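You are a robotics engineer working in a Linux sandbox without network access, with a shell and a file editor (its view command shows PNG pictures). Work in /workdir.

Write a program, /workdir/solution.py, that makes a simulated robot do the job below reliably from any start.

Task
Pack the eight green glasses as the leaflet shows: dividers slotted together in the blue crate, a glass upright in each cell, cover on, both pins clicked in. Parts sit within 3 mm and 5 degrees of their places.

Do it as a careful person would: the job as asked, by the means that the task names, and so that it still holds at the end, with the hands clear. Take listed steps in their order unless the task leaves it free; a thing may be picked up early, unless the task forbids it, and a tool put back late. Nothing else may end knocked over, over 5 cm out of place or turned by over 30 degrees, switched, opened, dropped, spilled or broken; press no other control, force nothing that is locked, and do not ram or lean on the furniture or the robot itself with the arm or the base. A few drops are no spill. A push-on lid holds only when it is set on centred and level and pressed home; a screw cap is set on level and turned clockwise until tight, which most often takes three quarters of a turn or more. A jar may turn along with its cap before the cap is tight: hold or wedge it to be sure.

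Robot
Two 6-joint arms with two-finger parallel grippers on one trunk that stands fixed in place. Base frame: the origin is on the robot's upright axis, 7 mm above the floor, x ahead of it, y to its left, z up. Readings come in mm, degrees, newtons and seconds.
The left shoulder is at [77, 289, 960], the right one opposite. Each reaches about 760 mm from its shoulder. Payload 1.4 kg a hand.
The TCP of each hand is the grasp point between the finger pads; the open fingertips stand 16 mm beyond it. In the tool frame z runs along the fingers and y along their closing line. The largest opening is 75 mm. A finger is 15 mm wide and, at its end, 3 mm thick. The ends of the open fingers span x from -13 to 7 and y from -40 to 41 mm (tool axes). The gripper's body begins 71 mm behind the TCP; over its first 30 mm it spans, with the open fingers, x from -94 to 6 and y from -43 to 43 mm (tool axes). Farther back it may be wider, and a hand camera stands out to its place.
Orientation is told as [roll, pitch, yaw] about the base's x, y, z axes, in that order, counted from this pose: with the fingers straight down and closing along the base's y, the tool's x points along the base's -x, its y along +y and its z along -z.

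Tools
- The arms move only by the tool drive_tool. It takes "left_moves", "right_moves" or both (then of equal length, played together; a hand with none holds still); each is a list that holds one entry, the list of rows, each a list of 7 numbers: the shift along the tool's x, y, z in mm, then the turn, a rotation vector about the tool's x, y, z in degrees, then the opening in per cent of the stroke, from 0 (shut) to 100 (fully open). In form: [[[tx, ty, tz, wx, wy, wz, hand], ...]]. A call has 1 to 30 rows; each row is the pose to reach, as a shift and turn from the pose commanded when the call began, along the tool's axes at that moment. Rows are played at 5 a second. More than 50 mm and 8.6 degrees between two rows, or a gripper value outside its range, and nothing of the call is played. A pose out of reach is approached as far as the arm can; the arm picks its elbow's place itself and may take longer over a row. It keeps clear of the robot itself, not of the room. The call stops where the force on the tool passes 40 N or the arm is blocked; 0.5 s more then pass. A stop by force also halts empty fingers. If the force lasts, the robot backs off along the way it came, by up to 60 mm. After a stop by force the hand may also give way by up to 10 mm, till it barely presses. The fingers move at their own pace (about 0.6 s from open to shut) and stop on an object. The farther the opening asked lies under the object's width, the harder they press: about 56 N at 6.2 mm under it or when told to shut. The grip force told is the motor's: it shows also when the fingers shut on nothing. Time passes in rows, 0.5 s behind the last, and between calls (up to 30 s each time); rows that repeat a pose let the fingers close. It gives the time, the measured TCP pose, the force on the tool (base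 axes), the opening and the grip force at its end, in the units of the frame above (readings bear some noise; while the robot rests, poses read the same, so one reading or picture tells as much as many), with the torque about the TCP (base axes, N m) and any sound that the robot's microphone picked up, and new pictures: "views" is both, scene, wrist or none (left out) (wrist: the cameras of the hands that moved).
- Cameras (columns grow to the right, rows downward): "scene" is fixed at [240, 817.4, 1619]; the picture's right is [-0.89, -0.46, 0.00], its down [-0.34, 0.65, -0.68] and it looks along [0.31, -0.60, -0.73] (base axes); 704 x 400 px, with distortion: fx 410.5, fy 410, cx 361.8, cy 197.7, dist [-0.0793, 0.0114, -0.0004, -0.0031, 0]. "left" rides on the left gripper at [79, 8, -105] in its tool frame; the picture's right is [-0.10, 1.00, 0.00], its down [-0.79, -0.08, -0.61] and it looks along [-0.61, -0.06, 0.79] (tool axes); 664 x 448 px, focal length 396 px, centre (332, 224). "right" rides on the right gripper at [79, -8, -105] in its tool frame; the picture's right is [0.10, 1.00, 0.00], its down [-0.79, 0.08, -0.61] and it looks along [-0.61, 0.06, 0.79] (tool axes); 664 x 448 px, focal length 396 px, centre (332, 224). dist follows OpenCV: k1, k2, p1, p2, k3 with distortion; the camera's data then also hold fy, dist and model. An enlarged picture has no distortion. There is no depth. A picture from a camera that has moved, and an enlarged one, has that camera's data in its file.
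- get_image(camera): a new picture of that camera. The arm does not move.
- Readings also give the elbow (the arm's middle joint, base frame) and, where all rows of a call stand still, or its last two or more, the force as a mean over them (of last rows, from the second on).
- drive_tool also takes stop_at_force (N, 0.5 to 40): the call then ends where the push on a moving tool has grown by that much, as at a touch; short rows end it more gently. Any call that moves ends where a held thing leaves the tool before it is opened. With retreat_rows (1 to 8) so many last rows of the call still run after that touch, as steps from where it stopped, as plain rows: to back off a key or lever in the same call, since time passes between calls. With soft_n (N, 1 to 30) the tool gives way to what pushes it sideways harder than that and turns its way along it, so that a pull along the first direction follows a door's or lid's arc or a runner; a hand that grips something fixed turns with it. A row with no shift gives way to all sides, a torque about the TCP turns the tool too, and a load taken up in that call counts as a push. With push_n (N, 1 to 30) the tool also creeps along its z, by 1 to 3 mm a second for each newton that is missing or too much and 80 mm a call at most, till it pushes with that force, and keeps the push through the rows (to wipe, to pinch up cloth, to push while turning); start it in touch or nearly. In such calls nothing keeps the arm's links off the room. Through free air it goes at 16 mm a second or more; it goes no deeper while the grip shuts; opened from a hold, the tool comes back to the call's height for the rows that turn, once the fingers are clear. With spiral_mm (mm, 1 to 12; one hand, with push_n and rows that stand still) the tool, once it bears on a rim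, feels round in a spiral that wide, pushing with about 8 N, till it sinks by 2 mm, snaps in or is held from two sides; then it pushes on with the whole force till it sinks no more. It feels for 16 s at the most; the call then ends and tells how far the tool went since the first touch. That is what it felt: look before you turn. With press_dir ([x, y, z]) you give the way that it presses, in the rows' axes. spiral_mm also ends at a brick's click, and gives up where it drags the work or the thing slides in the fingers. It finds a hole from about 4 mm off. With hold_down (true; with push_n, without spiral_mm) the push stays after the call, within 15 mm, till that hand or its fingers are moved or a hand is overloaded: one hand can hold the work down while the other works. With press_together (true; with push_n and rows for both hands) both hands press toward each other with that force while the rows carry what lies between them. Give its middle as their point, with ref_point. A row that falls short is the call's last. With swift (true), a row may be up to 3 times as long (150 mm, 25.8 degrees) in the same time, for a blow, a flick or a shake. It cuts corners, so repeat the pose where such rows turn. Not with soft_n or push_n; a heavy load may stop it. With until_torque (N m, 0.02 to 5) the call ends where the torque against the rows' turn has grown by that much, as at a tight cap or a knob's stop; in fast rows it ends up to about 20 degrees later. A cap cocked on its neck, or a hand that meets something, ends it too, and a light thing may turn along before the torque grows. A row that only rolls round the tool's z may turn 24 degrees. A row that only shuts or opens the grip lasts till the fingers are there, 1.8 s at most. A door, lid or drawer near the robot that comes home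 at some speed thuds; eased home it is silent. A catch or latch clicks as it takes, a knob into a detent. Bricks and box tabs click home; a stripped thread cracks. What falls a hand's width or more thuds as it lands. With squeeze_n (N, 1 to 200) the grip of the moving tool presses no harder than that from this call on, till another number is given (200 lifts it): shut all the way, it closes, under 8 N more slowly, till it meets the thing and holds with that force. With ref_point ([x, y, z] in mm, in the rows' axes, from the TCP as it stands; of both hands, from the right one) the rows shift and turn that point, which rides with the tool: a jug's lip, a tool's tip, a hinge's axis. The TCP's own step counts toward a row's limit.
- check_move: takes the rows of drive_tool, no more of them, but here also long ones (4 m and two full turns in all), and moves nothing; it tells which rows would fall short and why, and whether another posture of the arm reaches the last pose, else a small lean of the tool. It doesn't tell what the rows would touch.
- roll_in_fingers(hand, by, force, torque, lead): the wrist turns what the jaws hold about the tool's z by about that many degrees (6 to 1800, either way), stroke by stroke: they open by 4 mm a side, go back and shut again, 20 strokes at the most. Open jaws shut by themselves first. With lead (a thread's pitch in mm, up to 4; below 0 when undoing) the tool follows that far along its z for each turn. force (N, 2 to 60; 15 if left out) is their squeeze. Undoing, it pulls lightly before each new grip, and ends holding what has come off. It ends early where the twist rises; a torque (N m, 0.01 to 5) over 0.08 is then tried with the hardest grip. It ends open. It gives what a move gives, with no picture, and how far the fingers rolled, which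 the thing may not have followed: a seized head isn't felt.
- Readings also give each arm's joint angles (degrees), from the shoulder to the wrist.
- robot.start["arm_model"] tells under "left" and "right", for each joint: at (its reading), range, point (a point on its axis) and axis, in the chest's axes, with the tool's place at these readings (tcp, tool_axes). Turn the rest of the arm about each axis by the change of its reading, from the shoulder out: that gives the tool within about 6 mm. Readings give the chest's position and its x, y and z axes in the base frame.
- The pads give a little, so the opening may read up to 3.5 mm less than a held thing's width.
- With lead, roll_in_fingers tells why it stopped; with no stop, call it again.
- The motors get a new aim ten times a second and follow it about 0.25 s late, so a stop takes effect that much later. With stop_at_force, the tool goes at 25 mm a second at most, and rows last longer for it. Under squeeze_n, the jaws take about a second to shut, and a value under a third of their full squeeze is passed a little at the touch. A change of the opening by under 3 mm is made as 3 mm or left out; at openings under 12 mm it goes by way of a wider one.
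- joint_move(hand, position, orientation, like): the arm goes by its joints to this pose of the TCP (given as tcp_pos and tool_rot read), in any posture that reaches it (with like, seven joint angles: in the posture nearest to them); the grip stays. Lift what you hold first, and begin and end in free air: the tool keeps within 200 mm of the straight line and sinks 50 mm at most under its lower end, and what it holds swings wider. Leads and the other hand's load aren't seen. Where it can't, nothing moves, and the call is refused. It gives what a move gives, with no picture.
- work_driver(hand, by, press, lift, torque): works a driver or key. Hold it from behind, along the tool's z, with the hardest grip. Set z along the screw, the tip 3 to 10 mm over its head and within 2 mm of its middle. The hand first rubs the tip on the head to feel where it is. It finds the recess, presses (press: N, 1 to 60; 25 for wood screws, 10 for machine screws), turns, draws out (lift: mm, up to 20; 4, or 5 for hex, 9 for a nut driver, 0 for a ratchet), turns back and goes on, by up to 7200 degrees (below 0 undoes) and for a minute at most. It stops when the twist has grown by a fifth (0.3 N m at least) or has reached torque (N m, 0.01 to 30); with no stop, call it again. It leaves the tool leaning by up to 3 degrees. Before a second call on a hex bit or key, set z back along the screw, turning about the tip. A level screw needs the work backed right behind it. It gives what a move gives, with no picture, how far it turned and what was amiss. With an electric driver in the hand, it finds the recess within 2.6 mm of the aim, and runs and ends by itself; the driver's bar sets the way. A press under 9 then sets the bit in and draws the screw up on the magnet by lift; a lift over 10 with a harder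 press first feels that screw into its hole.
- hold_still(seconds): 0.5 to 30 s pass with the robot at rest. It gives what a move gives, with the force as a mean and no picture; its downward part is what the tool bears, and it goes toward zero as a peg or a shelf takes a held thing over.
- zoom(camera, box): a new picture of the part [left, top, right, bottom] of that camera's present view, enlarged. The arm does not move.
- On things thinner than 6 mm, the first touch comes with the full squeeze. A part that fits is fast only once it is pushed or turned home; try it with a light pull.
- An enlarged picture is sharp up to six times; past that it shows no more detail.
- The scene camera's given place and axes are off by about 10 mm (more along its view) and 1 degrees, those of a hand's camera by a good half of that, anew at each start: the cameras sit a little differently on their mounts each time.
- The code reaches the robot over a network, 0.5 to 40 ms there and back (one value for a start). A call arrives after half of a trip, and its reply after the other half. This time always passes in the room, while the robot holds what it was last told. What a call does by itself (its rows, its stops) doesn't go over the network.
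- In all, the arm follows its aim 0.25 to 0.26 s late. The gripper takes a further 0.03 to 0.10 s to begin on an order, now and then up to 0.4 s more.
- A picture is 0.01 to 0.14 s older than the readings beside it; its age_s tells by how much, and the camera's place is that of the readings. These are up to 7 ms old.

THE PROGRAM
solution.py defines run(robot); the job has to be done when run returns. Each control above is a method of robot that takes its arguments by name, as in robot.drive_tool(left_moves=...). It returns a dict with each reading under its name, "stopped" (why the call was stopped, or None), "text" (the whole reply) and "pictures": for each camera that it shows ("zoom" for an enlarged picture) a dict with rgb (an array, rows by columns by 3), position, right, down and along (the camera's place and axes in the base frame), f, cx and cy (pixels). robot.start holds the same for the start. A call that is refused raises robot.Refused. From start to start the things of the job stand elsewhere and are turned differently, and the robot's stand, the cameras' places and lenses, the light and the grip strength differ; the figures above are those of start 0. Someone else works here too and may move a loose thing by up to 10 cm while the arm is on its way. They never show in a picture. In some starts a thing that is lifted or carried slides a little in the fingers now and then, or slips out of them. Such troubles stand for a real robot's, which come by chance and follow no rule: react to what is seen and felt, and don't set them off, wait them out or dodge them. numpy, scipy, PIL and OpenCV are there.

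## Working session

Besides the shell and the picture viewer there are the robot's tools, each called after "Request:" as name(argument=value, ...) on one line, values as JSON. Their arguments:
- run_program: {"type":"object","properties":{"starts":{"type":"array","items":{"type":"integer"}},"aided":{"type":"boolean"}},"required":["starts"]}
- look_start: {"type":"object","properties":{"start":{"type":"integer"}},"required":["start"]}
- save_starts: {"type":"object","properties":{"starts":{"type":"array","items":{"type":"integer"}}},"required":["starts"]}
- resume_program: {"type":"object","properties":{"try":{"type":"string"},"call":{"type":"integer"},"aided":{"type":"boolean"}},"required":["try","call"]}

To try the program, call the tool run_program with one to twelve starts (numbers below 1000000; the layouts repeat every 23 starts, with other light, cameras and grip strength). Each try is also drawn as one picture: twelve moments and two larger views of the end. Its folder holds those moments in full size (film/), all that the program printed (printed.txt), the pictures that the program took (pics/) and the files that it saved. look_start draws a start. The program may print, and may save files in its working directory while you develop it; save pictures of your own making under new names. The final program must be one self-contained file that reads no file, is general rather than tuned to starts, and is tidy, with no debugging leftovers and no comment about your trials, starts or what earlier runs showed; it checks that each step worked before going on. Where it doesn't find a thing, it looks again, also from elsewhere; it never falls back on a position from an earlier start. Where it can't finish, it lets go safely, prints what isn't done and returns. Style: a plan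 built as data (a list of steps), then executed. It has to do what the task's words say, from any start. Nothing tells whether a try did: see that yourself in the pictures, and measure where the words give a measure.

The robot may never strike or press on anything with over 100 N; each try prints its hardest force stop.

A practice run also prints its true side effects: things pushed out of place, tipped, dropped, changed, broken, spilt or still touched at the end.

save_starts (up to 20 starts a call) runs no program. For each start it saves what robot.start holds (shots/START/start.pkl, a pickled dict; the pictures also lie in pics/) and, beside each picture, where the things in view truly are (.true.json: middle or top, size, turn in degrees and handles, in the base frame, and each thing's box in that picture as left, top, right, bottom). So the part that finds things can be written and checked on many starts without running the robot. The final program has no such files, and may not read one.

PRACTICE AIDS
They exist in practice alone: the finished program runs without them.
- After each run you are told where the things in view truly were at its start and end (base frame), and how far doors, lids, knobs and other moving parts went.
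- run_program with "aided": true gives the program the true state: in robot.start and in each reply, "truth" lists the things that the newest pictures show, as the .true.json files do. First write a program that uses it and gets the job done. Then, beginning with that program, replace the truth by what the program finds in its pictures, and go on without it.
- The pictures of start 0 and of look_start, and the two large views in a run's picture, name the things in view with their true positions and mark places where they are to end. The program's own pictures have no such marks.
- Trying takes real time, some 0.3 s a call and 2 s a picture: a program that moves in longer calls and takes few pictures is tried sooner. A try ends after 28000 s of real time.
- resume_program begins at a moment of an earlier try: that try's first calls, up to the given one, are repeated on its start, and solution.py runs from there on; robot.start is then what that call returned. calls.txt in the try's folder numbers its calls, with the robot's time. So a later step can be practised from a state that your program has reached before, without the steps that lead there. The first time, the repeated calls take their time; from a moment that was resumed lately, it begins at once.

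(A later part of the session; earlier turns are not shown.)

```bash
cd /workdir && wc -l src/*.py && cat src/_head.py src/a_kin.py src/b_shapes.py src/b_things.py
```

```text
    14 src/_head.py
   131 src/a_kin.py
   292 src/b_shapes.py
   132 src/b_things.py
   174 src/c_vision.py
   222 src/d_arm.py
   228 src/e_find.py
   243 src/f_bench.py
   156 src/g_choose.py
   202 src/h_scene.py
   272 src/i_hands.py
    43 src/j_run.py
  2109 total
"""Packs eight glasses: dividers into the crate, a glass into each cell, cover on, both pins in."""
import contextlib
import copy
import itertools
import math
from collections import namedtuple
from dataclasses import dataclass
from functools import lru_cache

import cv2
import numpy as np
from scipy import ndimage
from scipy.optimize import linear_sum_assignment
from scipy.spatial.transform import Rotation

# ---------------------------------------------------------------- geometry

UP = np.array([0.0, 0.0, 1.0])
FINGERS_DOWN = np.diag([-1.0, 1.0, -1.0])


def unit(v):
    v = np.asarray(v, float)
    return v / (np.linalg.norm(v, axis=-1, keepdims=True) + 1e-12)


def turn(vector):
    """Rotation matrix of a rotation vector in degrees."""
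    return cv2.Rodrigues(np.radians(np.asarray(vector, float)))[0]


def turn_of(matrix):
    """Rotation vector in degrees of a rotation matrix."""
    return Rotation.from_matrix(matrix[:3, :3]).as_rotvec(degrees=True)


def pose(place=(0, 0, 0), axes=None):
    frame = np.eye(4)
    frame[:3, 3] = place
    if axes is not None:
        frame[:3, :3] = axes
    return frame


def shift(x=0.0, y=0.0, z=0.0):
    return pose((x, y, z))


def spin(x=0.0, y=0.0, z=0.0):
    return pose(axes=turn((x, y, z)))


def inverse(frame):
    return pose(-frame[:3, :3].T @ frame[:3, 3], frame[:3, :3].T)


def apply(frame, points):
    return np.asarray(points, float) @ frame[:3, :3].T + frame[:3, 3]


def wrap(angle, period=360.0):
    return (angle + period / 2) % period - period / 2


def heading(frame):
    return math.degrees(math.atan2(frame[1, 0], frame[0, 0]))


def tilt(frame):
    return math.degrees(math.acos(np.clip(frame[2, 2], -1, 1)))


def levelled(frame):
    return pose(frame[:3, 3]) @ spin(z=heading(frame))


def facing(frame, other):
    """The frame, or its twin half a turn round, whichever points the other's way."""
    return frame if frame[:3, 0] @ other[:3, 0] >= 0 else frame * [-1, -1, 1, 1]


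def axes_of(rpy):
    return Rotation.from_euler('xyz', rpy, degrees=True).as_matrix() @ FINGERS_DOWN


def rpy_of(frame):
    return Rotation.from_matrix(frame[:3, :3] @ FINGERS_DOWN).as_euler('xyz', degrees=True)


# ---------------------------------------------------------------- kinematics
# Joints, in degrees: bearing, shoulder, elbow, wrist pitch, wrist yaw, roll.

HANDS = ('left', 'right')
ARM_FOOT = {'left': np.array([60.0, 300.0, 960.0]), 'right': np.array([60.0, -300.0, 960.0])}
SHOULDER, UPPER_ARM, FOREARM, WRIST, TOOL_SIDE, TOOL_LENGTH = 20.0, 264.0, 252.24, 74.0, 44.0, 166.3
ELBOW_BEND = 13.76
JOINT_LOW = np.array([-148.0, -88.0, 2.0, -88.0, -88.0, -118.0])
JOINT_HIGH = np.array([148.0, 118.0, 175.0, 88.0, 88.0, 118.0])


def chain(hand, q):
    """Tool pose, a point on each joint's axis and the axes themselves."""
    a, s, e, p, w, r = np.radians(q)
    out = np.array([math.cos(a), math.sin(a), 0.0])
    side = np.array([-out[1], out[0], 0.0])

    def link(angle):
        return out * math.sin(angle) + UP * math.cos(angle)

    shoulder = ARM_FOOT[hand] + SHOULDER * out
    elbow = shoulder + UPPER_ARM * link(s)
    wrist = elbow + FOREARM * link(s + e - math.radians(ELBOW_BEND))
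    along, across = link(s + e + p), link(s + e + p + math.pi / 2)
    palm = wrist + WRIST * along
    z = along * math.cos(w) - side * math.sin(w)
    y = side * math.cos(w) + along * math.sin(w)
    x, y = across * math.cos(r) + y * math.sin(r), y * math.cos(r) - across * math.sin(r)
    tool = pose(palm + TOOL_SIDE * x + TOOL_LENGTH * z, np.array([x, y, z]).T)
    return (tool, np.array([ARM_FOOT[hand], shoulder, elbow, wrist, palm, palm]),
            np.array([UP, side, side, side, across, z]))


def forward(hand, q):
    return chain(hand, q)[0]


def backward(hand, tools, offsets=np.zeros(6)):
    """Joints for one or many tool poses, and the room (degrees) left to the nearest limit."""
    x, y, z, place = (tools[..., :3, k] for k in range(4))
    palm = place - TOOL_SIDE * x - TOOL_LENGTH * z - ARM_FOOT[hand]
    a = np.arctan2(palm[..., 1], palm[..., 0])
    c, s = np.cos(a), np.sin(a)
    pitch = np.arctan2(z[..., 0] * c + z[..., 1] * s, z[..., 2]) % (2 * np.pi)
    w = np.arcsin(np.clip(z[..., 0] * s - z[..., 1] * c, -1, 1))
    r = np.arctan2(x[..., 1] * c - x[..., 0] * s, y[..., 1] * c - y[..., 0] * s)
    out = np.hypot(palm[..., 0], palm[..., 1]) - SHOULDER - WRIST * np.sin(pitch)
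    high = palm[..., 2] - WRIST * np.cos(pitch)
    cosine = (out ** 2 + high ** 2 - UPPER_ARM ** 2 - FOREARM ** 2) / (2 * UPPER_ARM * FOREARM)
    bend = np.arccos(np.clip(cosine, -1, 1))
    shoulder = np.arctan2(out, high) - np.arctan2(FOREARM * np.sin(bend), UPPER_ARM + FOREARM * np.cos(bend))
    elbow = bend + math.radians(ELBOW_BEND)
    q = np.degrees(np.stack([a, shoulder, elbow, pitch - shoulder - elbow, w, r], -1)) - offsets
    room = np.minimum(q - JOINT_LOW, JOINT_HIGH - q).min(-1)
    stretch = np.where(cosine < 1, np.degrees(bend), (1 - cosine) * 100) - offsets[2] - 12.0
    return q, np.minimum(room, stretch)

# ---------------------------------------------------------------- shapes
# A shape tells which of its edges an eye sees. An edge sample is a point, the edge's direction,
# the side on which its cue is the stronger, and that cue.

Edges = namedtuple('Edges', 'points along side cue')
ANY, BRIGHT, DARK, YELLOW, RED, GREEN, RIM = range(7)
CUE_WEIGHTS = np.array([[0, 0, 0, 0], [0.58, 0.58, 0.58, 0], [-0.75, -0.55, -0.2, 0], [0.4, 0.3, -0.7, 0],
                        [0, -0.7, -0.7, 0], [0, 0, 0, 1], [0, 0, 0, 1]], np.float32)


def join(groups):
    return Edges(*(np.concatenate(column) for column in zip(*groups)))


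def keep(edges, chosen):
    return Edges(*(column[chosen] for column in edges))


def line(start, end, side, cue, step=4.5):
    start, end = np.array(start, float), np.array(end, float)
    count = max(1, round(np.linalg.norm(end - start) / step))
    points = start + np.outer((np.arange(count) + 0.5) / count, end - start)
    return Edges(points, np.tile(unit(end - start), (count, 1)), np.tile(side, (count, 1)), np.full(count, cue))


def circle(centre, radius, sign, cue, count):
    angle = (np.arange(count) + 0.5) * 2 * np.pi / count
    out = np.stack([np.cos(angle), np.sin(angle), 0 * angle], 1)
    return Edges(centre + radius * out, np.cross(UP, out), sign * out, np.full(count, cue))


def mirrored(edges, *axes):
    for axis in axes:
        flip = 1 - 2 * np.eye(3)[axis]
        edges = join([edges, Edges(edges.points * flip, edges.along * flip, edges.side * flip, edges.cue)])
    return edges


def box(length, width, low, high):
    return (-length, -width, low), (length, width, high)


def corners(low, high):
    return np.array(list(itertools.product(*zip(low, high))), float)


def unhidden(edges, eye, blocks):
    """The edge samples whose line of sight passes through none of the boxes."""
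    sight = unit(eye - edges.points)[:, None] + 1e-9
    near = (blocks[:, 0] + 0.05 - edges.points[:, None]) / sight
    far = (blocks[:, 1] - 0.05 - edges.points[:, None]) / sight
    enter, leave = np.minimum(near, far).max(-1), np.maximum(near, far).min(-1)
    return keep(edges, ~(leave > np.maximum(enter, 0) + 0.1).any(1))


def paired(*blocks):
    """Boxes (low, high) and their twins half a turn round."""
    blocks = np.array(blocks, float)
    return np.sort(np.concatenate([blocks, blocks * [-1, -1, 1]]), axis=1)


def placed(shape, frame):
    """The shape as it lies at this frame."""
    def edges_seen(eye):
        edges = shape(apply(inverse(frame), eye))
        return Edges(apply(frame, edges.points), edges.along @ frame[:3, :3].T, edges.side @ frame[:3, :3].T, edges.cue)
    return edges_seen


def together(shapes):
    return lambda eye: join([shape(eye) for shape in shapes])


def rounded(shape, radius):
    """The silhouette of the shape grown by this radius."""
    def edges_seen(eye):
        edges = shape(eye)
        inward = unit(np.cross(edges.along, eye - edges.points))
        inward *= np.sign((inward * edges.side).sum(1, keepdims=True))
        return edges._replace(points=edges.points - radius * inward, side=inward)
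    return edges_seen


class Boxy:
    """Straight edges, hidden by the part's own boxes."""

    def __init__(self, edges, blocks):
        self.edges, self.blocks = edges, blocks

    def __call__(self, eye):
        return unhidden(self.edges, eye, self.blocks)


class Plate:
    """The silhouette of an anticlockwise (x, z) outline with some thickness along y."""

    def __init__(self, outline, half, cue):
        points = np.array([(x, 0.0, z) for x, z in outline])
        ahead = np.roll(points, -1, 0)
        normals = unit(np.cross([0, 1, 0], ahead - points))
        thick = np.array([0.0, half, 0.0])
        groups, faces = [], []
        for start, end, normal, before in zip(points, ahead, normals, np.roll(normals, 1, 0)):
            step = 4.0 if abs(normal[2]) > 0.9 else 2.0
            for side in (thick, -thick):
                groups.append(line(start + side, end + side, -normal - unit(side), cue, step))
                faces += [(normal, unit(side))] * len(groups[-1].cue)
            if np.cross(normal, before)[1] > 0:
                in_slot = abs(start[0]) < points[:, 0].max() - 5  # there the plate's own shade lies behind
                groups.append(line(start - thick * 0.6, start + thick * 0.6, -normal - before,
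                                   BRIGHT if in_slot else cue, 0.42))
                faces += [(normal, before)] * len(groups[-1].cue)
        self.edges, self.faces = join(groups), np.array(faces)

    def __call__(self, eye):
        facing = np.einsum('nkj,nj->nk', self.faces, eye - self.edges.points)
        return keep(self.edges, facing.prod(1) < 0)


def limbs(low, high, eye, cue, step):
    """The two contour lines of a cone between the (z, radius) pairs."""
    slope = (high[1] - low[1]) / (high[0] - low[0])
    cosine = (low[1] + slope * (eye[2] - low[0])) / (math.hypot(eye[0], eye[1]) + 1e-9)
    found = []
    for sign in (1, -1) if abs(cosine) < 1 else ():
        angle = math.atan2(eye[1], eye[0]) + sign * math.acos(cosine)
        out = np.array([math.cos(angle), math.sin(angle), 0.0])
        found.append(line(out * low[1] + UP * low[0], out * high[1] + UP * high[0], -out, cue, step))
    return found


class Turned:
    """The silhouette of an opaque body with a (z, radius) profile."""

    def __init__(self, profile, cue):
        self.profile, self.cue = np.array(profile, float), cue
        self.rings = join([circle(UP * z, r, -1, cue, int(r * 4)) for z, r in profile])
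        self.levels = np.arange(profile[0][0], profile[-1][0] + 0.01, 0.5)
        self.radii = np.interp(self.levels, *self.profile.T)

    def __call__(self, eye):
        groups = [self.rings]
        for low, high in zip(self.profile[:-1], self.profile[1:]):
            groups += limbs(low, high, eye, self.cue, 1.5) if high[0] - low[0] > 1 else []
        edges = join(groups)
        depths = np.array([0.7, 1.5, 2.5, 4, 6, 8, 11, 14, 18, 22, 27, 32, 38])
        passed = edges.points[:, None] + unit(eye - edges.points)[:, None] * np.r_[depths, -depths][:, None]
        inside = np.hypot(passed[..., 0], passed[..., 1]) < np.interp(passed[..., 2], *self.profile.T, 0, 0) - 0.08
        return keep(edges, ~inside.any(1))


# The crate's frame is at the middle of its underside, x along its length.
CRATE_LENGTH, CRATE_BODY, CRATE_WIDTH = 165.5, 135.5, 67.3
INNER_LENGTH, INNER_WIDTH, LIP = 126.4, 58.4, 2.2
FLOOR, FLANGE_LOW, LEDGE, CRATE_TOP = 4.0, 24.2, 36.0, 46.0
HOLE = 152.4


def crate_shapes():
    flange = mirrored(join([
        line((CRATE_LENGTH, 0, LEDGE), (CRATE_LENGTH, CRATE_WIDTH - 2, LEDGE), UP, ANY),
        line((CRATE_BODY + 2, CRATE_WIDTH, LEDGE), (CRATE_LENGTH - 2, CRATE_WIDTH, LEDGE), UP, ANY, 3),
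        line((CRATE_LENGTH, 0, FLANGE_LOW), (CRATE_LENGTH, CRATE_WIDTH - 2, FLANGE_LOW), UP, ANY, 8),
        line((CRATE_BODY + 2, CRATE_WIDTH, FLANGE_LOW), (CRATE_LENGTH - 2, CRATE_WIDTH, FLANGE_LOW), UP, ANY, 6),
        line((CRATE_LENGTH, CRATE_WIDTH, FLANGE_LOW + 2), (CRATE_LENGTH, CRATE_WIDTH, LEDGE - 2), UP, ANY)]), 0, 1)
    holes = mirrored(circle(np.array([HOLE, 0, LEDGE]), 4.25, 1, BRIGHT, 12), 0)
    lip = mirrored(join([
        line((INNER_LENGTH, 8, CRATE_TOP), (INNER_LENGTH, INNER_WIDTH - 2, CRATE_TOP), (1, 0, 0), BRIGHT, 5),
        line((8, INNER_WIDTH, CRATE_TOP), (56, INNER_WIDTH, CRATE_TOP), (0, 1, 0), BRIGHT, 5),
        line((72, INNER_WIDTH, CRATE_TOP), (124, INNER_WIDTH, CRATE_TOP), (0, 1, 0), BRIGHT, 5),
        line((INNER_LENGTH + LIP, 0, CRATE_TOP), (INNER_LENGTH + LIP, 56, CRATE_TOP), (-1, 0, 0), BRIGHT, 10),
        line((0, INNER_WIDTH + LIP, CRATE_TOP), (124, INNER_WIDTH + LIP, CRATE_TOP), (0, -1, 0), BRIGHT, 10)]), 0, 1)
    floor = mirrored(join([
        line((INNER_LENGTH, 10, FLOOR), (INNER_LENGTH, INNER_WIDTH - 6, FLOOR), (-1, 0, 0), BRIGHT, 7),
        line((10, INNER_WIDTH, FLOOR), (54, INNER_WIDTH, FLOOR), (0, -1, 0), BRIGHT, 7),
        line((74, INNER_WIDTH, FLOOR), (120, INNER_WIDTH, FLOOR), (0, -1, 0), BRIGHT, 7)]), 0, 1)
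    walls = paired(((INNER_LENGTH, -CRATE_WIDTH, FLANGE_LOW), (CRATE_LENGTH, CRATE_WIDTH, LEDGE)),
                   ((INNER_LENGTH, -CRATE_WIDTH, 0), (CRATE_BODY, CRATE_WIDTH, LEDGE)),
                   ((-CRATE_BODY, INNER_WIDTH, 0), (CRATE_BODY, CRATE_WIDTH, LEDGE)),
                   ((INNER_LENGTH, -INNER_WIDTH - LIP, 0), (INNER_LENGTH + LIP, INNER_WIDTH + LIP, CRATE_TOP)),
                   ((-INNER_LENGTH - LIP, INNER_WIDTH, 0), (INNER_LENGTH + LIP, INNER_WIDTH + LIP, CRATE_TOP)))
    return (Boxy(join([flange, holes, lip, floor]), walls), Boxy(join([flange, holes, lip]), walls),
            Boxy(keep(flange, abs(flange.points[:, 1]) > 26), np.r_[walls, paired(((-134, -66, 0), (134, 66, 77)))]))


EMPTY_CRATE, CRATE_RIM, CRATE_FLANGES = crate_shapes()

# The other parts' frames are also at the middle of their undersides; the pin's is at its tip.
BOARD = 8.0
LONG_HALF, SHORT_HALF, DIVIDER_HEIGHT, PITCH = 126.0, 58.0, 40.0, 64.0
COVER_LENGTH, COVER_WIDTH, COVER_HEIGHT, TAB, TAB_WIDTH = 134.1, 66.2, 41.0, 4.3, 21.8
HANDLE_LENGTH, HANDLE_TOP = 35.0, 65.0
HOLDER_SIZE, HOLDER_HOLE = (40.4, 10.4, 17.0), 30.0
GLASS_HEIGHT, GLASS_RADIUS = 66.0, 24.5
PIN_PROFILE = [(0, 2.75), (1.9, 3.95), (16.3, 3.95), (16.31, 9.5), (20, 9.5), (22.9, 7.95), (34.3, 7.95),
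               (38.6, 10.55), (41.5, 10.55), (42.4, 9.8)]
PIN_SHAFT, PIN_LENGTH = 16.3, 42.4


def divider_shape(half, slots, slots_up):
    edge = [(half, 36), (half - 2, 40)]
    for x in slots:
        edge += [(x + 3.8, 40), (x + 1.8, 36), (x + 1.8, 19.5), (x - 1.8, 19.5), (x - 1.8, 36), (x - 3.8, 40)]
    outline = [(2 - half, 0), (half - 2, 0), (half, 2)] + edge + [(2 - half, 40), (-half, 36), (-half, 2)]
    return Plate(outline if slots_up else [(-x, DIVIDER_HEIGHT - z) for x, z in outline], 1.5, YELLOW)


def divider_top(half):
    """The lit upper face, which is what shows of a divider in the crate."""
    edges = mirrored(line((8, 1.5, DIVIDER_HEIGHT), (half - 6, 1.5, DIVIDER_HEIGHT), (0, -1, 0), BRIGHT, 5), 0, 1)
    edges = keep(edges, abs(edges.points[:, 0] % PITCH - PITCH / 2) < 26)
    return lambda eye: edges


def cover_shape():
    top = mirrored(join([line((0, 64.9, 39.4), (132, 64.9, 39.4), (0, -1, 0), BRIGHT),
                         line((132.8, 0, 39.4), (132.8, 64, 39.4), (-1, 0, 0), BRIGHT)]), 0, 1)
    tabs = mirrored(join([line((165.2, 0, TAB), (165.2, TAB_WIDTH - 1, TAB), UP, ANY, 3),
                          line((COVER_LENGTH + 2, TAB_WIDTH, TAB), (164, TAB_WIDTH, TAB), UP, ANY)]), 0, 1)
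    holes = mirrored(circle(np.array([HOLE, 0, TAB]), 5.05, 1, BRIGHT, 16), 0)
    blocks = np.array([box(HANDLE_LENGTH, 7, COVER_HEIGHT, HANDLE_TOP), box(COVER_LENGTH, COVER_WIDTH, 0, 40)])
    return together([rounded(Boxy(top, blocks[:1]), 1.3), Boxy(join([tabs, holes]), blocks),
                     rounded(Plate([(-32, 44), (32, 44), (32, 62), (-32, 62)], 4, DARK), 2.9)])


def holder_shape():
    length, width, height = HOLDER_SIZE
    top = mirrored(join([line((0, width, height), (length - 2, width, height), UP, ANY),
                         line((length, 0, height), (length, width - 1, height), UP, ANY)]), 0, 1)
    edges = join([top, mirrored(circle(np.array([HOLDER_HOLE, 0, height]), 4.5, 1, BRIGHT, 16), 0)])
    return lambda eye: edges


GLASS_PATCH = Turned([(0, 20.2), (GLASS_HEIGHT, 23.7)], GREEN)
GLASS_RIM = circle(UP * GLASS_HEIGHT, 23.3, 1, RIM, 48)
GLASS_FLOOR, GLASS_FOOT = circle(UP * 10.5, 19.6, -1, GREEN, 28), circle(UP * 0, 21.8, -1, ANY, 28)


def glass_shape(eye):
    """The rim, the floor as far as it shows through the mouth, and the contour; from aside, the green patch."""
    if eye[2] - GLASS_HEIGHT < 0.3 * math.hypot(eye[0], eye[1]):
        return GLASS_PATCH(eye)
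    through = GLASS_FLOOR.points + (eye - GLASS_FLOOR.points) * (GLASS_HEIGHT - 10.5) / max(eye[2] - 10.5, 1)
    outer = ((GLASS_FOOT.points - eye) * GLASS_FOOT.side).sum(1) > 0.06 * eye[2]
    return join([GLASS_RIM, keep(GLASS_FLOOR, np.hypot(through[:, 0], through[:, 1]) < 20),
                 keep(GLASS_FOOT, outer == (eye[2] > 0))] + limbs((4, 22), (58, 24.3), eye, ANY, 6))


# One finger's outline in the tool frame, y counted outward from its pad.
FINGER_FRONT = np.array([(4.6, 0, 15.3), (4.6, 2.9, 16), (7.0, 5.5, -10.4), (7.7, 6.7, -17.4), (10.7, 16.8, -49.7),
                         (11.4, 19.6, -56.5), (12.4, 19.4, -67)])
FINGER_BACK = np.array([(4.6, 0, 15.3), (-4.6, 0, 15.3), (-10.2, 0, 11.1), (-21.8, 0, -3.7), (-43.5, 0, -37.7),
                        (-62, 0, -63)])
STROKE = 75.0


def finger_edges(width):
    groups = [line(a, b, (0, 1, 1), BRIGHT, 0.5 if k == 0 else 1.5)
              for k, (a, b) in enumerate(zip(FINGER_FRONT[:4], FINGER_FRONT[1:5]))]
    groups += [line(a, b, (-1, -1, 1), BRIGHT, 1.5) for a, b in zip(FINGER_BACK[:4], FINGER_BACK[1:5])]
    edges = join(groups)
    return mirrored(edges._replace(points=edges.points + [0, width / 2, 0]), 1)


def gripper_hulls(width):
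    """Convex pieces of the gripper that its own camera sees."""
    pieces = [np.r_[FINGER_FRONT[:4], FINGER_BACK[:4]], np.r_[FINGER_FRONT[3:], FINGER_BACK[3:], [(12.4, 0, -67)]]]
    hulls = [(piece + [0, width / 2, 0]) * [1, sign, 1] for piece in pieces for sign in (1, -1)]
    return hulls + [corners((-20, width / 2 - 36, -80), (12.6, width / 2 + 19, -67.5)),
                    corners((-20, -35, -85), (13.4, 44, -77))]


def hand_balls():
    """The shut hand as balls (x, y, z, radius) in the tool frame, and how each moves as the hand opens."""
    balls, spread = [], []
    for z in (15, 10, 4, -4, -12, -22, -35, -50, -65):
        front, thick = (np.interp(-z, -FINGER_FRONT[1:, 2], FINGER_FRONT[1:, k]) for k in (0, 1))
        back = np.interp(-z, -FINGER_BACK[1:, 2], FINGER_BACK[1:, 0])
        for x, y, sign in itertools.product((front, (2 * front + back) / 3, back), (0, thick), (1, -1)):
            balls.append((x, sign * y, z, 0))
            spread.append((0, sign / 2, 0, 0))
    return np.r_[balls, HAND_BODY], np.r_[spread, 0 * HAND_BODY]


HAND_BODY = np.array([(x, y, -82, 15) for x in (-82, -42, 0) for y in (-32, 0, 32)]
                     + [(92, 0, -120, 26), (50, 0, -135, 15), (-44, 0, -125, 32), (-44, 0, -166, 36)], float)
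SHUT_HAND, HAND_SPREAD = hand_balls()


def gripper_balls(widths):
    return SHUT_HAND + np.multiply.outer(widths, HAND_SPREAD)

# ---------------------------------------------------------------- kinds of things

SPARE = 7.0  # how much wider than the thing the fingers open where room is short


def grips(places, leans):
    """Tool poses on a thing: at these (x, z) places, closing along its y and leaning camera-down about that line."""
    return np.array([shift(x, 0, z) @ spin(y=-lean) @ pose(axes=FINGERS_DOWN) for x, z in places for lean in leans])


def bite(tools, depth):
    """The same grips, drawn back till the fingertips reach `depth` under each place."""
    lowest = (tools[:, 2, :3] @ FINGER_BACK.T).min(1)
    return np.array([tool @ shift(z=(depth + low) / -tool[2, 2]) for tool, low in zip(tools, lowest)])


def ring(levels, count=8):
    return np.concatenate([circle(UP * z, radius, 1, ANY, count).points for z, radius in levels])


def lattice(low, high, step=34.0):
    return np.array(list(itertools.product(*(np.linspace(a, b, 1 + math.ceil((b - a) / step))
                                             for a, b in zip(low, high)))))


@dataclass(eq=False)
class Kind:
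    """What a sort of thing looks like, how much room it takes and how it is handled."""
    name: str
    count: int
    shape: object
    bulk: list
    colour: str
    grips: object = ()
    widths: object = 0.0  # between the fingers, for each grip
    qualms: object = 0.0  # how much worse than the best each grip is
    weight: float = 0.0
    entry: float = 0.0  # how far over its seat it meets the seat's rim
    lift: float = 0.0  # how far it goes straight up and down
    aside: float = 0.0  # how far from its plane a camera has to be to see it well
    round: bool = False
    seated: object = None  # what shows of it in its seat, where that is not all of it
    opaque: object = None  # the corners of what can't be seen through, where that is not all of it

    def __post_init__(self):
        self.hull = np.concatenate([ring([(low[2], high[0]), (high[2], high[0])], 12) if self.round
                                    else lattice(low, high) for low, high in self.bulk])
        self.opaque = self.hull if self.opaque is None else self.opaque
        self.seated = self.seated or self.shape
        self.middle = (self.hull.min(0) + self.hull.max(0)) / 2
        self.twins = np.array([spin(z=angle) for angle in range(0, 360, 10 if self.round else 180)])
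        self.holds = self.twins[:, None] @ np.reshape(self.grips, (-1, 4, 4))
        self.widths, self.qualms = (np.broadcast_to(values, len(self.grips)) for values in (self.widths, self.qualms))

    def centred(self, frame):
        """What shows of a thing that is turned like this frame, as a shape about its middle."""
        return placed(GLASS_PATCH if self is GLASS and tilt(frame) > 35 else self.shape, pose(-self.middle))


def divider(name, count, half, slots, slots_up, offsets):
    tools = bite(grips([(x, DIVIDER_HEIGHT - 8) for x in offsets], range(-30, 41, 5)), 8)
    return Kind(name, count, divider_shape(half, slots, slots_up), [box(half, 1.5, 0, DIVIDER_HEIGHT)], 'yellow', tools,
                widths=3, qualms=0.2 * (tools[:, 0, 3] / 30) ** 2, weight=half / 300, entry=CRATE_TOP - FLOOR, lift=62,
                aside=64, seated=divider_top(half))


def glass_grips():
    """The grips, their width and their qualms. The last ones are for a glass that has fallen over."""
    usual = grips([(0, GLASS_HEIGHT - 8)], range(-55, 66, 5))
    others = np.r_[grips([(0, 20), (0, 46)], (75, 90, 105, -75, -90, -105)), grips([(0, 12)], (130, 150, -130))]
    return np.r_[usual, others] @ shift(1.5, 0, -3.5), [48.5] * len(usual) + list(44.5 + others[:, 2, 3] / 13), \
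        [0] * len(usual) + [2] * len(others)


def pin_grips():
    """The grips, their widths and their qualms. The last ones free a pin that lies hemmed in."""
    across = (75, 90, 105, -75, -90, -105)
    groups = [(grips([(0, 29)], (15, 30, 40, 46, 50, 55, 60, 125, -45, -50, -55, -125, *across)), 21, 0),
              (grips([(0, 29)], (0, -15)), 21, 0.8),  # the head hides the tip from the camera
              (grips([(0, 19), (0, 39)], across), 20.5, 1.5), (grips([(0, 7)], across), 7.9, 2),
              ([shift(z=PIN_LENGTH / 2) @ spin(x=way) for way in (90, -90)], PIN_LENGTH, 2)]
    tools, widths, qualms = zip(*((tool @ shift(1, 0, -9.5), *rest) for tools, *rest in groups for tool in tools))
    return np.array(tools), widths, qualms


LONG = divider('long divider', 1, LONG_HALF, (PITCH, 0, -PITCH), True, (-38, -28, 26, 36))
SHORT = divider('short divider', 3, SHORT_HALF, (0,), False, (-36, -28, -20))
GLASS = Kind('glass', 8, glass_shape, [box(GLASS_RADIUS, GLASS_RADIUS, 0, GLASS_HEIGHT)], 'green', *glass_grips(),
             weight=1.6, entry=CRATE_TOP - FLOOR, lift=85, round=True)
COVER = Kind('cover', 1, cover_shape(),
             [box(COVER_LENGTH, COVER_WIDTH, 0, COVER_HEIGHT), box(CRATE_LENGTH, TAB_WIDTH, 0, TAB),
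              box(HANDLE_LENGTH, 7, COVER_HEIGHT, HANDLE_TOP)], 'blue',
             bite(grips([(0, HANDLE_TOP - 10)], range(-30, 46, 5)), 9),
             widths=14, weight=2.0, entry=CRATE_TOP - LEDGE, lift=55,
             opaque=corners(*box(HANDLE_LENGTH, 7, COVER_HEIGHT, HANDLE_TOP)))
PIN = Kind('pin', 2, Turned(PIN_PROFILE, RED), [box(10.5, 10.5, PIN_SHAFT, PIN_LENGTH), box(4, 4, 0, PIN_SHAFT)],
           'red', *pin_grips(), weight=0.1, entry=PIN_SHAFT, lift=62, round=True, seated=Turned(PIN_PROFILE[3:], RED))
PIN_HEAD = Kind('pin', 0, PIN.shape, PIN.bulk, 'red', grips([(0, PIN_LENGTH)], range(-35, 56, 5)) @ shift(z=-16),
                widths=-SPARE, lift=30, round=True)
CRATE = Kind('crate', 1, EMPTY_CRATE, [box(CRATE_BODY, CRATE_WIDTH, 0, FLOOR), *EMPTY_CRATE.blocks], 'blue',
             shift(y=(INNER_WIDTH + CRATE_WIDTH) / 2) @ bite(grips([(-40, 38), (24, 38)], range(-20, 41, 10)), 24),
             widths=10.5, weight=4.4, lift=25)
HOLDER = Kind('pin holder', 1, holder_shape(), [box(*HOLDER_SIZE[:2], 0, HOLDER_SIZE[2])], 'white')
SEATS = {  # where the parts go, in the crate's frame
    LONG: [shift(z=FLOOR)],
    SHORT: [shift(k * PITCH, 0, FLOOR) @ spin(z=90) for k in (-1, 0, 1)],
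    GLASS: [shift(x, y, FLOOR) for x in (-96, -32, 32, 96) for y in (-30, 30)],
    COVER: [shift(z=LEDGE)],
    PIN: [shift(x, 0, LEDGE + TAB - PIN_SHAFT) for x in (-HOLE, HOLE)],
}


class Thing:
    def __init__(self, kind, frame):
        if kind.round:
            frame = frame @ spin(z=math.degrees(math.atan2(frame[2, 1], frame[2, 0])))  # its y is level
        self.kind, self.frame = kind, frame
        self.seat = None  # its pose in the crate's frame, once it is there
        self.clicked = False

    @property
    def middle(self):
        return apply(self.frame, self.kind.middle)

    @property
    def hull(self):
        return apply(self.frame, self.kind.hull)

    def contains(self, point):
        size = np.maximum(self.kind.hull.max(0) - self.kind.middle, 14) * 1.1
        return (abs(apply(inverse(self.frame), point) - self.kind.middle) < size).all()
```

```bash
cd /workdir && cat src/c_vision.py src/d_arm.py
```

```text
# ---------------------------------------------------------------- pictures

Fit = namedtuple('Fit', 'frame share count spread')


class Picture:
    """A white-balanced picture from a hand's camera, whose pose in the room is `eye`."""

    def __init__(self, data, eye, gains):
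        self.rgb = np.asarray(data['rgb'])
        self.focal, self.centre = data['f'], np.array([data['cx'], data['cy']]) - 0.5
        self.eye, self.gains = eye, np.float32(gains)
        self.clear = np.zeros(self.rgb.shape[:2], np.uint8)
        self.clear[3:-3, 3:-3] = 1

    def project(self, points):
        seen = apply(inverse(self.eye), points)
        return seen[..., :2] / np.maximum(seen[..., 2:], 5.0) * self.focal + self.centre

    def rays(self, pixels):
        flat = (np.asarray(pixels, float) - self.centre) / self.focal
        return unit(np.concatenate([flat, np.ones_like(flat[..., :1])], -1) @ self.eye[:3, :3].T)

    def hide(self, hulls, margin=5):
        """Marks what lies behind these convex bodies as not seen."""
        for hull in hulls:
            outline = cv2.convexHull(np.round(self.project(hull)).astype(np.int32))
            cv2.fillConvexPoly(self.clear, outline, 0)
            cv2.polylines(self.clear, [outline], True, 0, 2 * margin)

    def without(self, hulls):
        other = copy.copy(self)
        other.clear = self.clear.copy()
        other.hide(hulls)
        return other

    def scale(self, point):
        """Pixels to a millimetre at this point."""
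        return self.focal / max(np.linalg.norm(point - self.eye[:3, 3]), 60)

    def sees(self, points):
        return sample(self.clear, self.project(points), cv2.INTER_NEAREST) > 0

    def colours(self, pixels):
        """Red, green, blue and the glasses' tint at these pixels."""
        rgb = sample(as_float(self), pixels)
        red, green, blue = np.moveaxis(np.log(rgb + 10), -1, 0)
        return np.concatenate([rgb, 200 * np.clip(green - np.maximum(red, (red + blue) / 2), 0, 1)[..., None]], -1)


@lru_cache(maxsize=6)
def as_float(picture):
    return picture.rgb * picture.gains


@lru_cache(maxsize=40)
def mask(picture, colour):
    """Where the picture has this colour."""
    red, green, blue = cv2.split(cv2.log(cv2.GaussianBlur(as_float(picture), (0, 0), 0.8) + 10))
    if colour == 'blue':
        found = (blue - red > 0.33) & (blue - green > 0.13)
    elif colour == 'yellow':
        found = (green - blue > 0.36) & (red - green > -0.09) & (red - green < 0.45)
    elif colour == 'red':
        found = (red - green > 0.5) & (green - blue < 0.3)
    elif colour == 'teal':
        found = (green - red > 0.3) & (green - blue < 0.35 * (green - red)) & (blue - green < 0.1)
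    else:
        found = (green - red > 0.1) & (green - (red + blue) / 2 > 0.09) & (green - blue > 0.35 * (green - red))
    return found.astype(np.uint8)


def sample(image, pixels, how=cv2.INTER_LINEAR):
    pixels = np.asarray(pixels, np.float32)
    if not pixels.size:
        return np.zeros(pixels.shape[:-1] + image.shape[2:], image.dtype)
    rows = pixels.reshape(len(pixels) if pixels.ndim > 2 else 1, -1, 2)
    return cv2.remap(image, rows, None, how).reshape(pixels.shape[:-1] + image.shape[2:])


def seek_edges(picture, shape, frame, reach):
    """Looks across each visible edge of the shape for that edge in the picture.

    Gives the points whose edge was found, its pixel, normal and cue there, and how many were sought.
    """
    edges = shape(apply(inverse(frame), picture.eye[:3, 3]))
    edges = keep(edges, picture.sees(apply(frame, edges.points)))
    if len(edges.cue) < 4:
        return None
    pixels = picture.project(apply(frame, edges.points))
    along = unit(picture.project(apply(frame, edges.points + 0.1 * edges.along)) - pixels)
    normal = along[:, ::-1] * [-1, 1]
    normal[((picture.project(apply(frame, edges.points + 0.1 * edges.side)) - pixels) * normal).sum(1) < 0] *= -1
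    rim = int(np.clip(3.6 * picture.focal / np.linalg.norm(apply(frame, edges.points[0]) - picture.eye[:3, 3]), 4, 14))
    offsets = np.arange(-round(2 * reach) - rim, round(2 * reach) + rim + 1) / 2
    spots = pixels[:, None] + normal[:, None] * offsets[:, None]
    profile = sum(picture.colours(spots + k * along[:, None]) for k in (-1.2, 0, 1.2)) / 3

    level = profile[..., :3].mean((1, 2), keepdims=True) + 1
    profile[..., :3] = (profile[..., :3] / level) ** 2.2 * level / 2.2  # blur is even only in linear light

    def moved(by):
        return profile[:, rim + by:profile.shape[1] - rim + by]

    step = moved(2) - moved(-2)
    strength = np.einsum('nmc,nc->nm', step, CUE_WEIGHTS[edges.cue])
    strength[edges.cue == ANY] = np.linalg.norm(step[edges.cue == ANY, :, :3], axis=2)
    if RIM in edges.cue:
        core = np.mean([moved(k) for k in range(-(rim // 3), rim // 3 + 1)], 0)
        strength[edges.cue == RIM] = (core - (moved(rim) + moved(-rim)) / 2)[edges.cue == RIM, :, 3]
    offsets = offsets[rim:-rim]
    middle = strength[:, 1:-1]
    peaks = (middle >= strength[:, :-2]) & (middle > strength[:, 2:]) & (middle > 7)
    merit = np.sqrt(np.where(peaks, middle, 0)) * np.exp(-0.5 * (offsets[1:-1] / reach) ** 2)
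    outside = np.einsum('nmc,nc->nm', moved(-4), CUE_WEIGHTS[edges.cue] * (edges.cue == YELLOW)[:, None])
    merit /= 1 + (np.maximum(outside[:, 1:-1], 0) / 15) ** 2
    found = np.flatnonzero(peaks.any(1))
    best = merit[found].argmax(1) + 1
    before, top, after = (strength[found, best + k] for k in (-1, 0, 1))
    offset = offsets[best] + 0.25 * (before - after) / (before - 2 * top + after)
    return (edges.points[found], pixels[found] + normal[found] * offset[:, None], normal[found],
            edges.cue[found], len(pixels))


def nudge(change):
    return pose(change[:3], turn(change[3:]))


def difference(frame, other):
    """Shift and turn that lead from one frame to the other, in the first one's axes."""
    step = inverse(frame) @ other
    return np.r_[step[:3, 3], np.degrees(cv2.Rodrigues(step[:3, :3])[0].ravel())]


def misfit(picture, frame, points, pixels, normal):
    """How far the edges lie from where they were found, and how that changes with the frame."""
    local = inverse(picture.eye) @ frame
    seen = apply(local, points)
    scale = picture.focal / seen[:, 2:]
    error = ((pixels - seen[:, :2] * scale - picture.centre) * normal).sum(1)
    slope = np.c_[normal, -(normal * seen[:, :2]).sum(1) / seen[:, 2]] * scale @ local[:3, :3]
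    return error, np.c_[slope, np.radians(np.cross(points, slope))]


def fit(pictures, shape, guess, freedom, reaches=(12, 7, 4, 2.5), start=None):
    """Moves the shape onto its edges in the pictures; `freedom` is how far the guess may be off."""
    frame = guess if start is None else start
    prior = np.diag(1 / np.square([*freedom, 0.25]))  # the last unknown is how far edges bleed, in pixels
    for reach in reaches:
        found = [(p, seek_edges(p, shape, frame, reach)) for p in pictures]
        found = [(p, edges) for p, edges in found if edges]
        if not found:
            return Fit(guess, 0.0, 0, np.linalg.inv(prior)[:6, :6])
        signed, bleed = np.concatenate([edges[3] != ANY for _, edges in found]), 0.0
        for _ in range(4):
            error, slope = map(np.concatenate, zip(*(misfit(p, frame, *edges[:3]) for p, edges in found)))
            slope, left = np.c_[slope, signed], error - bleed * signed
            weighted = slope.T / (1 + (3 * left / reach) ** 2) ** 2 * (2.5 / reach) ** 2
            spread = np.linalg.inv(weighted @ slope + prior)
            *change, bleed = spread @ (weighted @ error - prior @ np.r_[difference(guess, frame), 0])
            frame = frame @ nudge(change)
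    count = int((abs(left) < 0.4 * reach).sum())
    return Fit(frame, count / sum(edges[4] for _, edges in found), count, spread[:6, :6])


def refit(picture, shape, guess, slack, freedom, jumps=(), margin=0.06):
    """Fits a shape whose edges may be `slack` mm from the guess; a jump away from it has to gain by the margin."""
    reach = max(slack * picture.scale(guess[:3, 3]), 4)
    reaches = np.geomspace(reach, 2.5, 2 + int(2 * math.log(reach / 2.5)))
    first = fit([picture], shape, guess, freedom, reaches)
    others = [fit([picture], shape, guess @ jump, freedom, reaches) for jump in jumps if first.share < 0.97 - margin]
    better = [other for other in others if other.share > first.share + margin and other.count > first.count]
    return max(better, key=lambda found: found.share, default=first)

# ---------------------------------------------------------------- one arm

class Trouble(Exception):
    """A step did not go as planned."""


STIFFNESS = np.radians([80.0, 80.0, 80.0, 10.0, 10.0, 10.0])  # N m per degree
FRICTION = np.array([0.2, 0.33, 0.22, 0.16, 0.18, 0.18])  # degrees by which each joint trails its command
# What makes the hand lie elsewhere than it is read: the foot's shift and tilt, the joints' offsets,
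# the sag of three joints under their load, the first joint's play and the fingers' seat.
USUAL_ERRORS = np.r_[np.zeros(11), 0.03, 0.05, 0.25, -0.75, np.zeros(6)]
ERROR_SPREAD = np.r_[[5.0] * 3, [0.6] * 2, [1.0] * 3, [3.0] * 3, 0.02, 0.03, 0.15, 0.3, [1.0] * 3, [0.4] * 3]
Sighting = namedtuple('Sighting', 'joints lag crate weight')


def weight_torques(hand, joints):
    """The arm's own weight on shoulder, elbow and wrist, in N m."""
    _, at, axes = chain(hand, joints)
    places = np.array([(at[1] + at[2]) / 2, (at[2] + at[3]) / 2, 0.25 * at[3] + 0.75 * at[4] - 55 * axes[4],
                       at[4] + 55 * axes[5]])
    weights = np.array([1.47, 0.98, 0.47, 1.1]) * 0.00981
    out = np.array([axes[1, 1], -axes[1, 0], 0.0])
    return np.array([weights[k:] @ (places[k:] - at[k + 1]) @ out for k in range(3)])


def true_pose(hand, joints, lag, errors):
    true = joints + errors[5:11] + np.clip(lag, -0.35, 0.35) * np.r_[errors[14], [-0.08] * 5]
    true[1:4] += errors[11:14] * weight_torques(hand, joints)
    foot = pose(ARM_FOOT[hand] + errors[:3], turn((errors[3], errors[4], 0))) @ pose(-ARM_FOOT[hand])
    return foot @ forward(hand, true) @ nudge(errors[15:])


def camera_pose(data):
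    left, _, right = np.linalg.svd(np.array([data['right'], data['down'], data['along']]).T)
    return pose(data['position'], left @ right)


def eased(length):
    """Shares of a way that is `length` full rows long, with a gentle start and end."""
    steps = np.r_[0.4, np.ones(max(0, math.ceil(length - 1.1))), 0.5, 0.2] if length > 0.6 else np.ones(1)
    return np.cumsum(steps) / steps.sum()


class Arm:
    """Moves one hand to true poses in the room and takes its pictures."""

    def __init__(self, robot, hand):
        self.robot, self.hand = robot, hand
        self.errors, self.room = USUAL_ERRORS.copy(), np.eye(4)
        self.heard = ''
        self.read(robot.start)
        self.aim, self.opening = self.reading, self.width
        self.told_mount = inverse(self.reading) @ camera_pose(robot.start['pictures'][hand])
        self.mount = self.told_mount
        self.greys = []
        self.held = None
        self.grasp = self.hold = np.eye(4)  # the held thing's pose in the hand: as gripped, and as last seen

    def read(self, reply):
        self.reading = pose(reply[self.hand + '_tcp_pos'], axes_of(reply[self.hand + '_tool_rot']))
        self.width = reply[self.hand + '_gripper_width']
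        self.posture = reply[self.hand + '_joint angles']
        self.heard += reply.get('text', '')

    @property
    def joints(self):
        return backward(self.hand, self.reading)[0]

    @property
    def lag(self):
        return backward(self.hand, self.aim)[0] - self.joints

    @property
    def tool(self):
        return self.room @ true_pose(self.hand, self.joints, self.lag, self.errors)

    @property
    def holding(self):
        return self.held is not None and self.width > 0.4 * self.held.kind.widths.min()

    def tool_at(self, joints):
        return self.room @ true_pose(self.hand, joints, np.zeros(6), self.errors)

    def reach(self, tools):
        """Roughly the joints for many true poses, and the room left to the arm's limits."""
        foot = self.room @ pose(ARM_FOOT[self.hand] + self.errors[:3], turn((*self.errors[3:5], 0)))
        offsets = self.errors[5:11] + np.r_[0, self.errors[11:14] * [10, 5, 0.5], 0, 0]
        return backward(self.hand, pose(ARM_FOOT[self.hand]) @ inverse(foot) @ tools, offsets)

    def joints_for(self, goal):
        joints = self.reach(goal)[0]
        for _ in range(3):
            joints = joints + self.reach(goal)[0] - self.reach(self.tool_at(joints))[0]
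        return joints

    def relax(self):
        """Commands the pose at which the hand is; after that the commanded pose is known exactly."""
        self.aim = self.reading
        with contextlib.suppress(self.robot.Refused):
            self.read(self.robot.joint_move(hand=self.hand, position=self.aim[:3, 3].tolist(),
                                            orientation=rpy_of(self.aim).tolist(), like=list(self.posture)))

    def play(self, aims, **options):
        """Commands these poses, one to a row."""
        path = [self.aim]
        for aim in aims:
            start, step = path[-1], difference(path[-1], aim)
            parts = max(1, math.ceil(max(np.linalg.norm(step[:3]) / 48, np.linalg.norm(step[3:]) / 8.3)))
            path += [start @ nudge(step * (k + 1) / parts) for k in range(parts)]
        opening = float(np.clip(100 * self.opening / STROKE, 0, 100))
        for first in range(1, len(path), 30):
            rows = [difference(self.aim, aim).tolist() + [opening] for aim in path[first:first + 30]]
            reply = self.robot.drive_tool(**{self.hand + '_moves': [rows]}, **options)
            self.read(reply)
            self.aim = path[first:first + 30][-1]
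            if reply['stopped'] or 'out of reach' in reply['text']:
                self.relax()
            if reply['stopped']:
                raise Trouble(f'the {self.hand} arm was stopped: {reply["stopped"]}')

    def give(self, joints, force, point=(0, 0, 0)):
        """How far the commands must lead the joints for this point of the tool to exert that force."""
        tool, at, axes = chain(self.hand, joints)
        return np.cross(axes, apply(tool, point) - at) @ force / 1000 / STIFFNESS

    def follow(self, way, **options):
        if self.held:
            middle = apply(self.hold, self.held.kind.middle)
            way = [joints + self.give(joints, UP * self.held.kind.weight, middle) for joints in way]
        self.play([forward(self.hand, joints) for joints in way], **options)

    def slide(self, goal, pace=12.0):
        """Goes straight to a true pose, `pace` mm a row, leading each joint by its friction."""
        start = self.tool
        step = difference(start, goal)
        length = max(np.linalg.norm(step[:3]) / pace, np.linalg.norm(step[3:]) / 5)
        way = np.array([self.joints_for(start @ nudge(step * share)) for share in (0, *eased(length))])
        self.follow(way[1:] + np.clip((way[1:] - way[0]) / 0.1, -1, 1) * FRICTION)

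    def settle(self, goal, within=0.8, pace=12.0):
        """Goes to a true pose in free air until the hand, and what it holds, is that near to it sideways."""
        points = apply(self.hold, self.held.kind.hull) if self.held else [(0, 0, 10)]
        extra = np.zeros(3)
        for attempt in range(7):
            misses = apply(goal, points) - apply(self.tool, points)
            if np.hypot(*misses.T[:2]).max() < within + 0.08 * attempt and abs(misses[:, 2].mean()) < 1.5 * within:
                break
            extra += 0.4 * np.clip(misses.mean(0), -3, 3) * (attempt > 0)
            self.slide(pose(extra) @ goal, pace)

    def press(self, force):
        """Presses straight down with about this force."""
        lead = self.give(self.joints, -UP * force, (0, 0, 10))
        start, end = backward(self.hand, self.aim)[0], self.joints + lead + np.clip(lead, -FRICTION, FRICTION)
        self.follow([start + (end - start) * share for share in (*eased(abs(end - start).max() / 1.2), 1)])

    def grip(self, width, **options):
        rows = 2 + int(abs(width - self.width) / 20)
        self.opening = width
        self.play([self.aim] * rows, **options)

    def picture(self, box=None):
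        if box is None:
            data = self.robot.get_image(camera=self.hand)['pictures'][self.hand]
            self.reading = camera_pose(data) @ inverse(self.told_mount)
            grey = np.median(np.asarray(data['rgb'])[-10:, 260:400].reshape(-1, 3), 0) + 1.0
            self.greys.append(grey / grey.mean())
        else:
            data = self.robot.zoom(camera=self.hand, box=box)['pictures']['zoom']
        picture = Picture(data, self.tool @ self.mount, 1 / np.median(self.greys, 0))
        picture.hide([apply(self.tool, hull) for hull in gripper_hulls(self.width)])
        return picture

    def find_fingers(self):
        """Learns from the open fingers' outline how the camera sits on the hand."""
        picture = self.picture()
        picture.eye, picture.clear[:] = self.told_mount, 1
        edges = finger_edges(self.width)
        starts = [pose(self.told_mount[:3, :3] @ offset)
                  for offset in itertools.product((0, -4, 4), (0, -4, 4), (0, -10, 10))]
        for start in starts:
            found = fit([picture], lambda eye: edges, np.eye(4), (8, 8, 8, 0.3, 0.3, 0.3), (16, 10, 6, 3, 2), start)
            if found.share > 0.82:
                self.mount = inverse(found.frame) @ self.told_mount
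                return True
        return False

    def sighting(self, seen, spread):
        """A record of the crate's pose in the camera's frame, from where the arm is now."""
        spread = spread * 0.5 + np.diag([0.3, 0.3, 0.3, 0.06, 0.06, 0.06]) ** 2
        return Sighting(self.joints, self.lag, self.mount @ seen, np.linalg.cholesky(np.linalg.inv(spread)).T)

    def calibrate(self, sightings):
        """Finds the arm's errors with which all sightings show one level crate; gives it and their misses."""
        def seen(errors):
            return [true_pose(self.hand, s.joints, s.lag, errors) @ s.crate for s in sightings]

        first = levelled(seen(self.errors)[-1])

        def crate(x):
            return first @ nudge([*x[-4:-1], 0, 0, x[-1]])

        def misses(x):
            return [difference(facing(crate(x), frame), frame) for frame in seen(USUAL_ERRORS + x[:-4] * ERROR_SPREAD)]

        def cost(x):
            return np.concatenate([s.weight @ miss for s, miss in zip(sightings, misses(x))] + [x[:-4]])

        def lengths(costs):
            return np.linalg.norm(costs[:6 * len(sightings)].reshape(-1, 6), axis=1)

        x = np.r_[(self.errors - USUAL_ERRORS) / ERROR_SPREAD, np.zeros(4)]
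        for robust in (False, False, True, True):
            now = cost(x)
            slopes = np.array([(cost(x + step) - now) / 0.01 for step in 0.01 * np.eye(len(x))]).T
            trust = np.ones(len(now))
            if robust:
                trust[:6 * len(sightings)] = np.repeat(1 / np.hypot(1, lengths(now) / 5), 6)
            x -= np.linalg.lstsq(slopes * trust[:, None], now * trust, rcond=None)[0]
        self.errors = USUAL_ERRORS + x[:-4] * ERROR_SPREAD
        return crate(x), lengths(cost(x))
```

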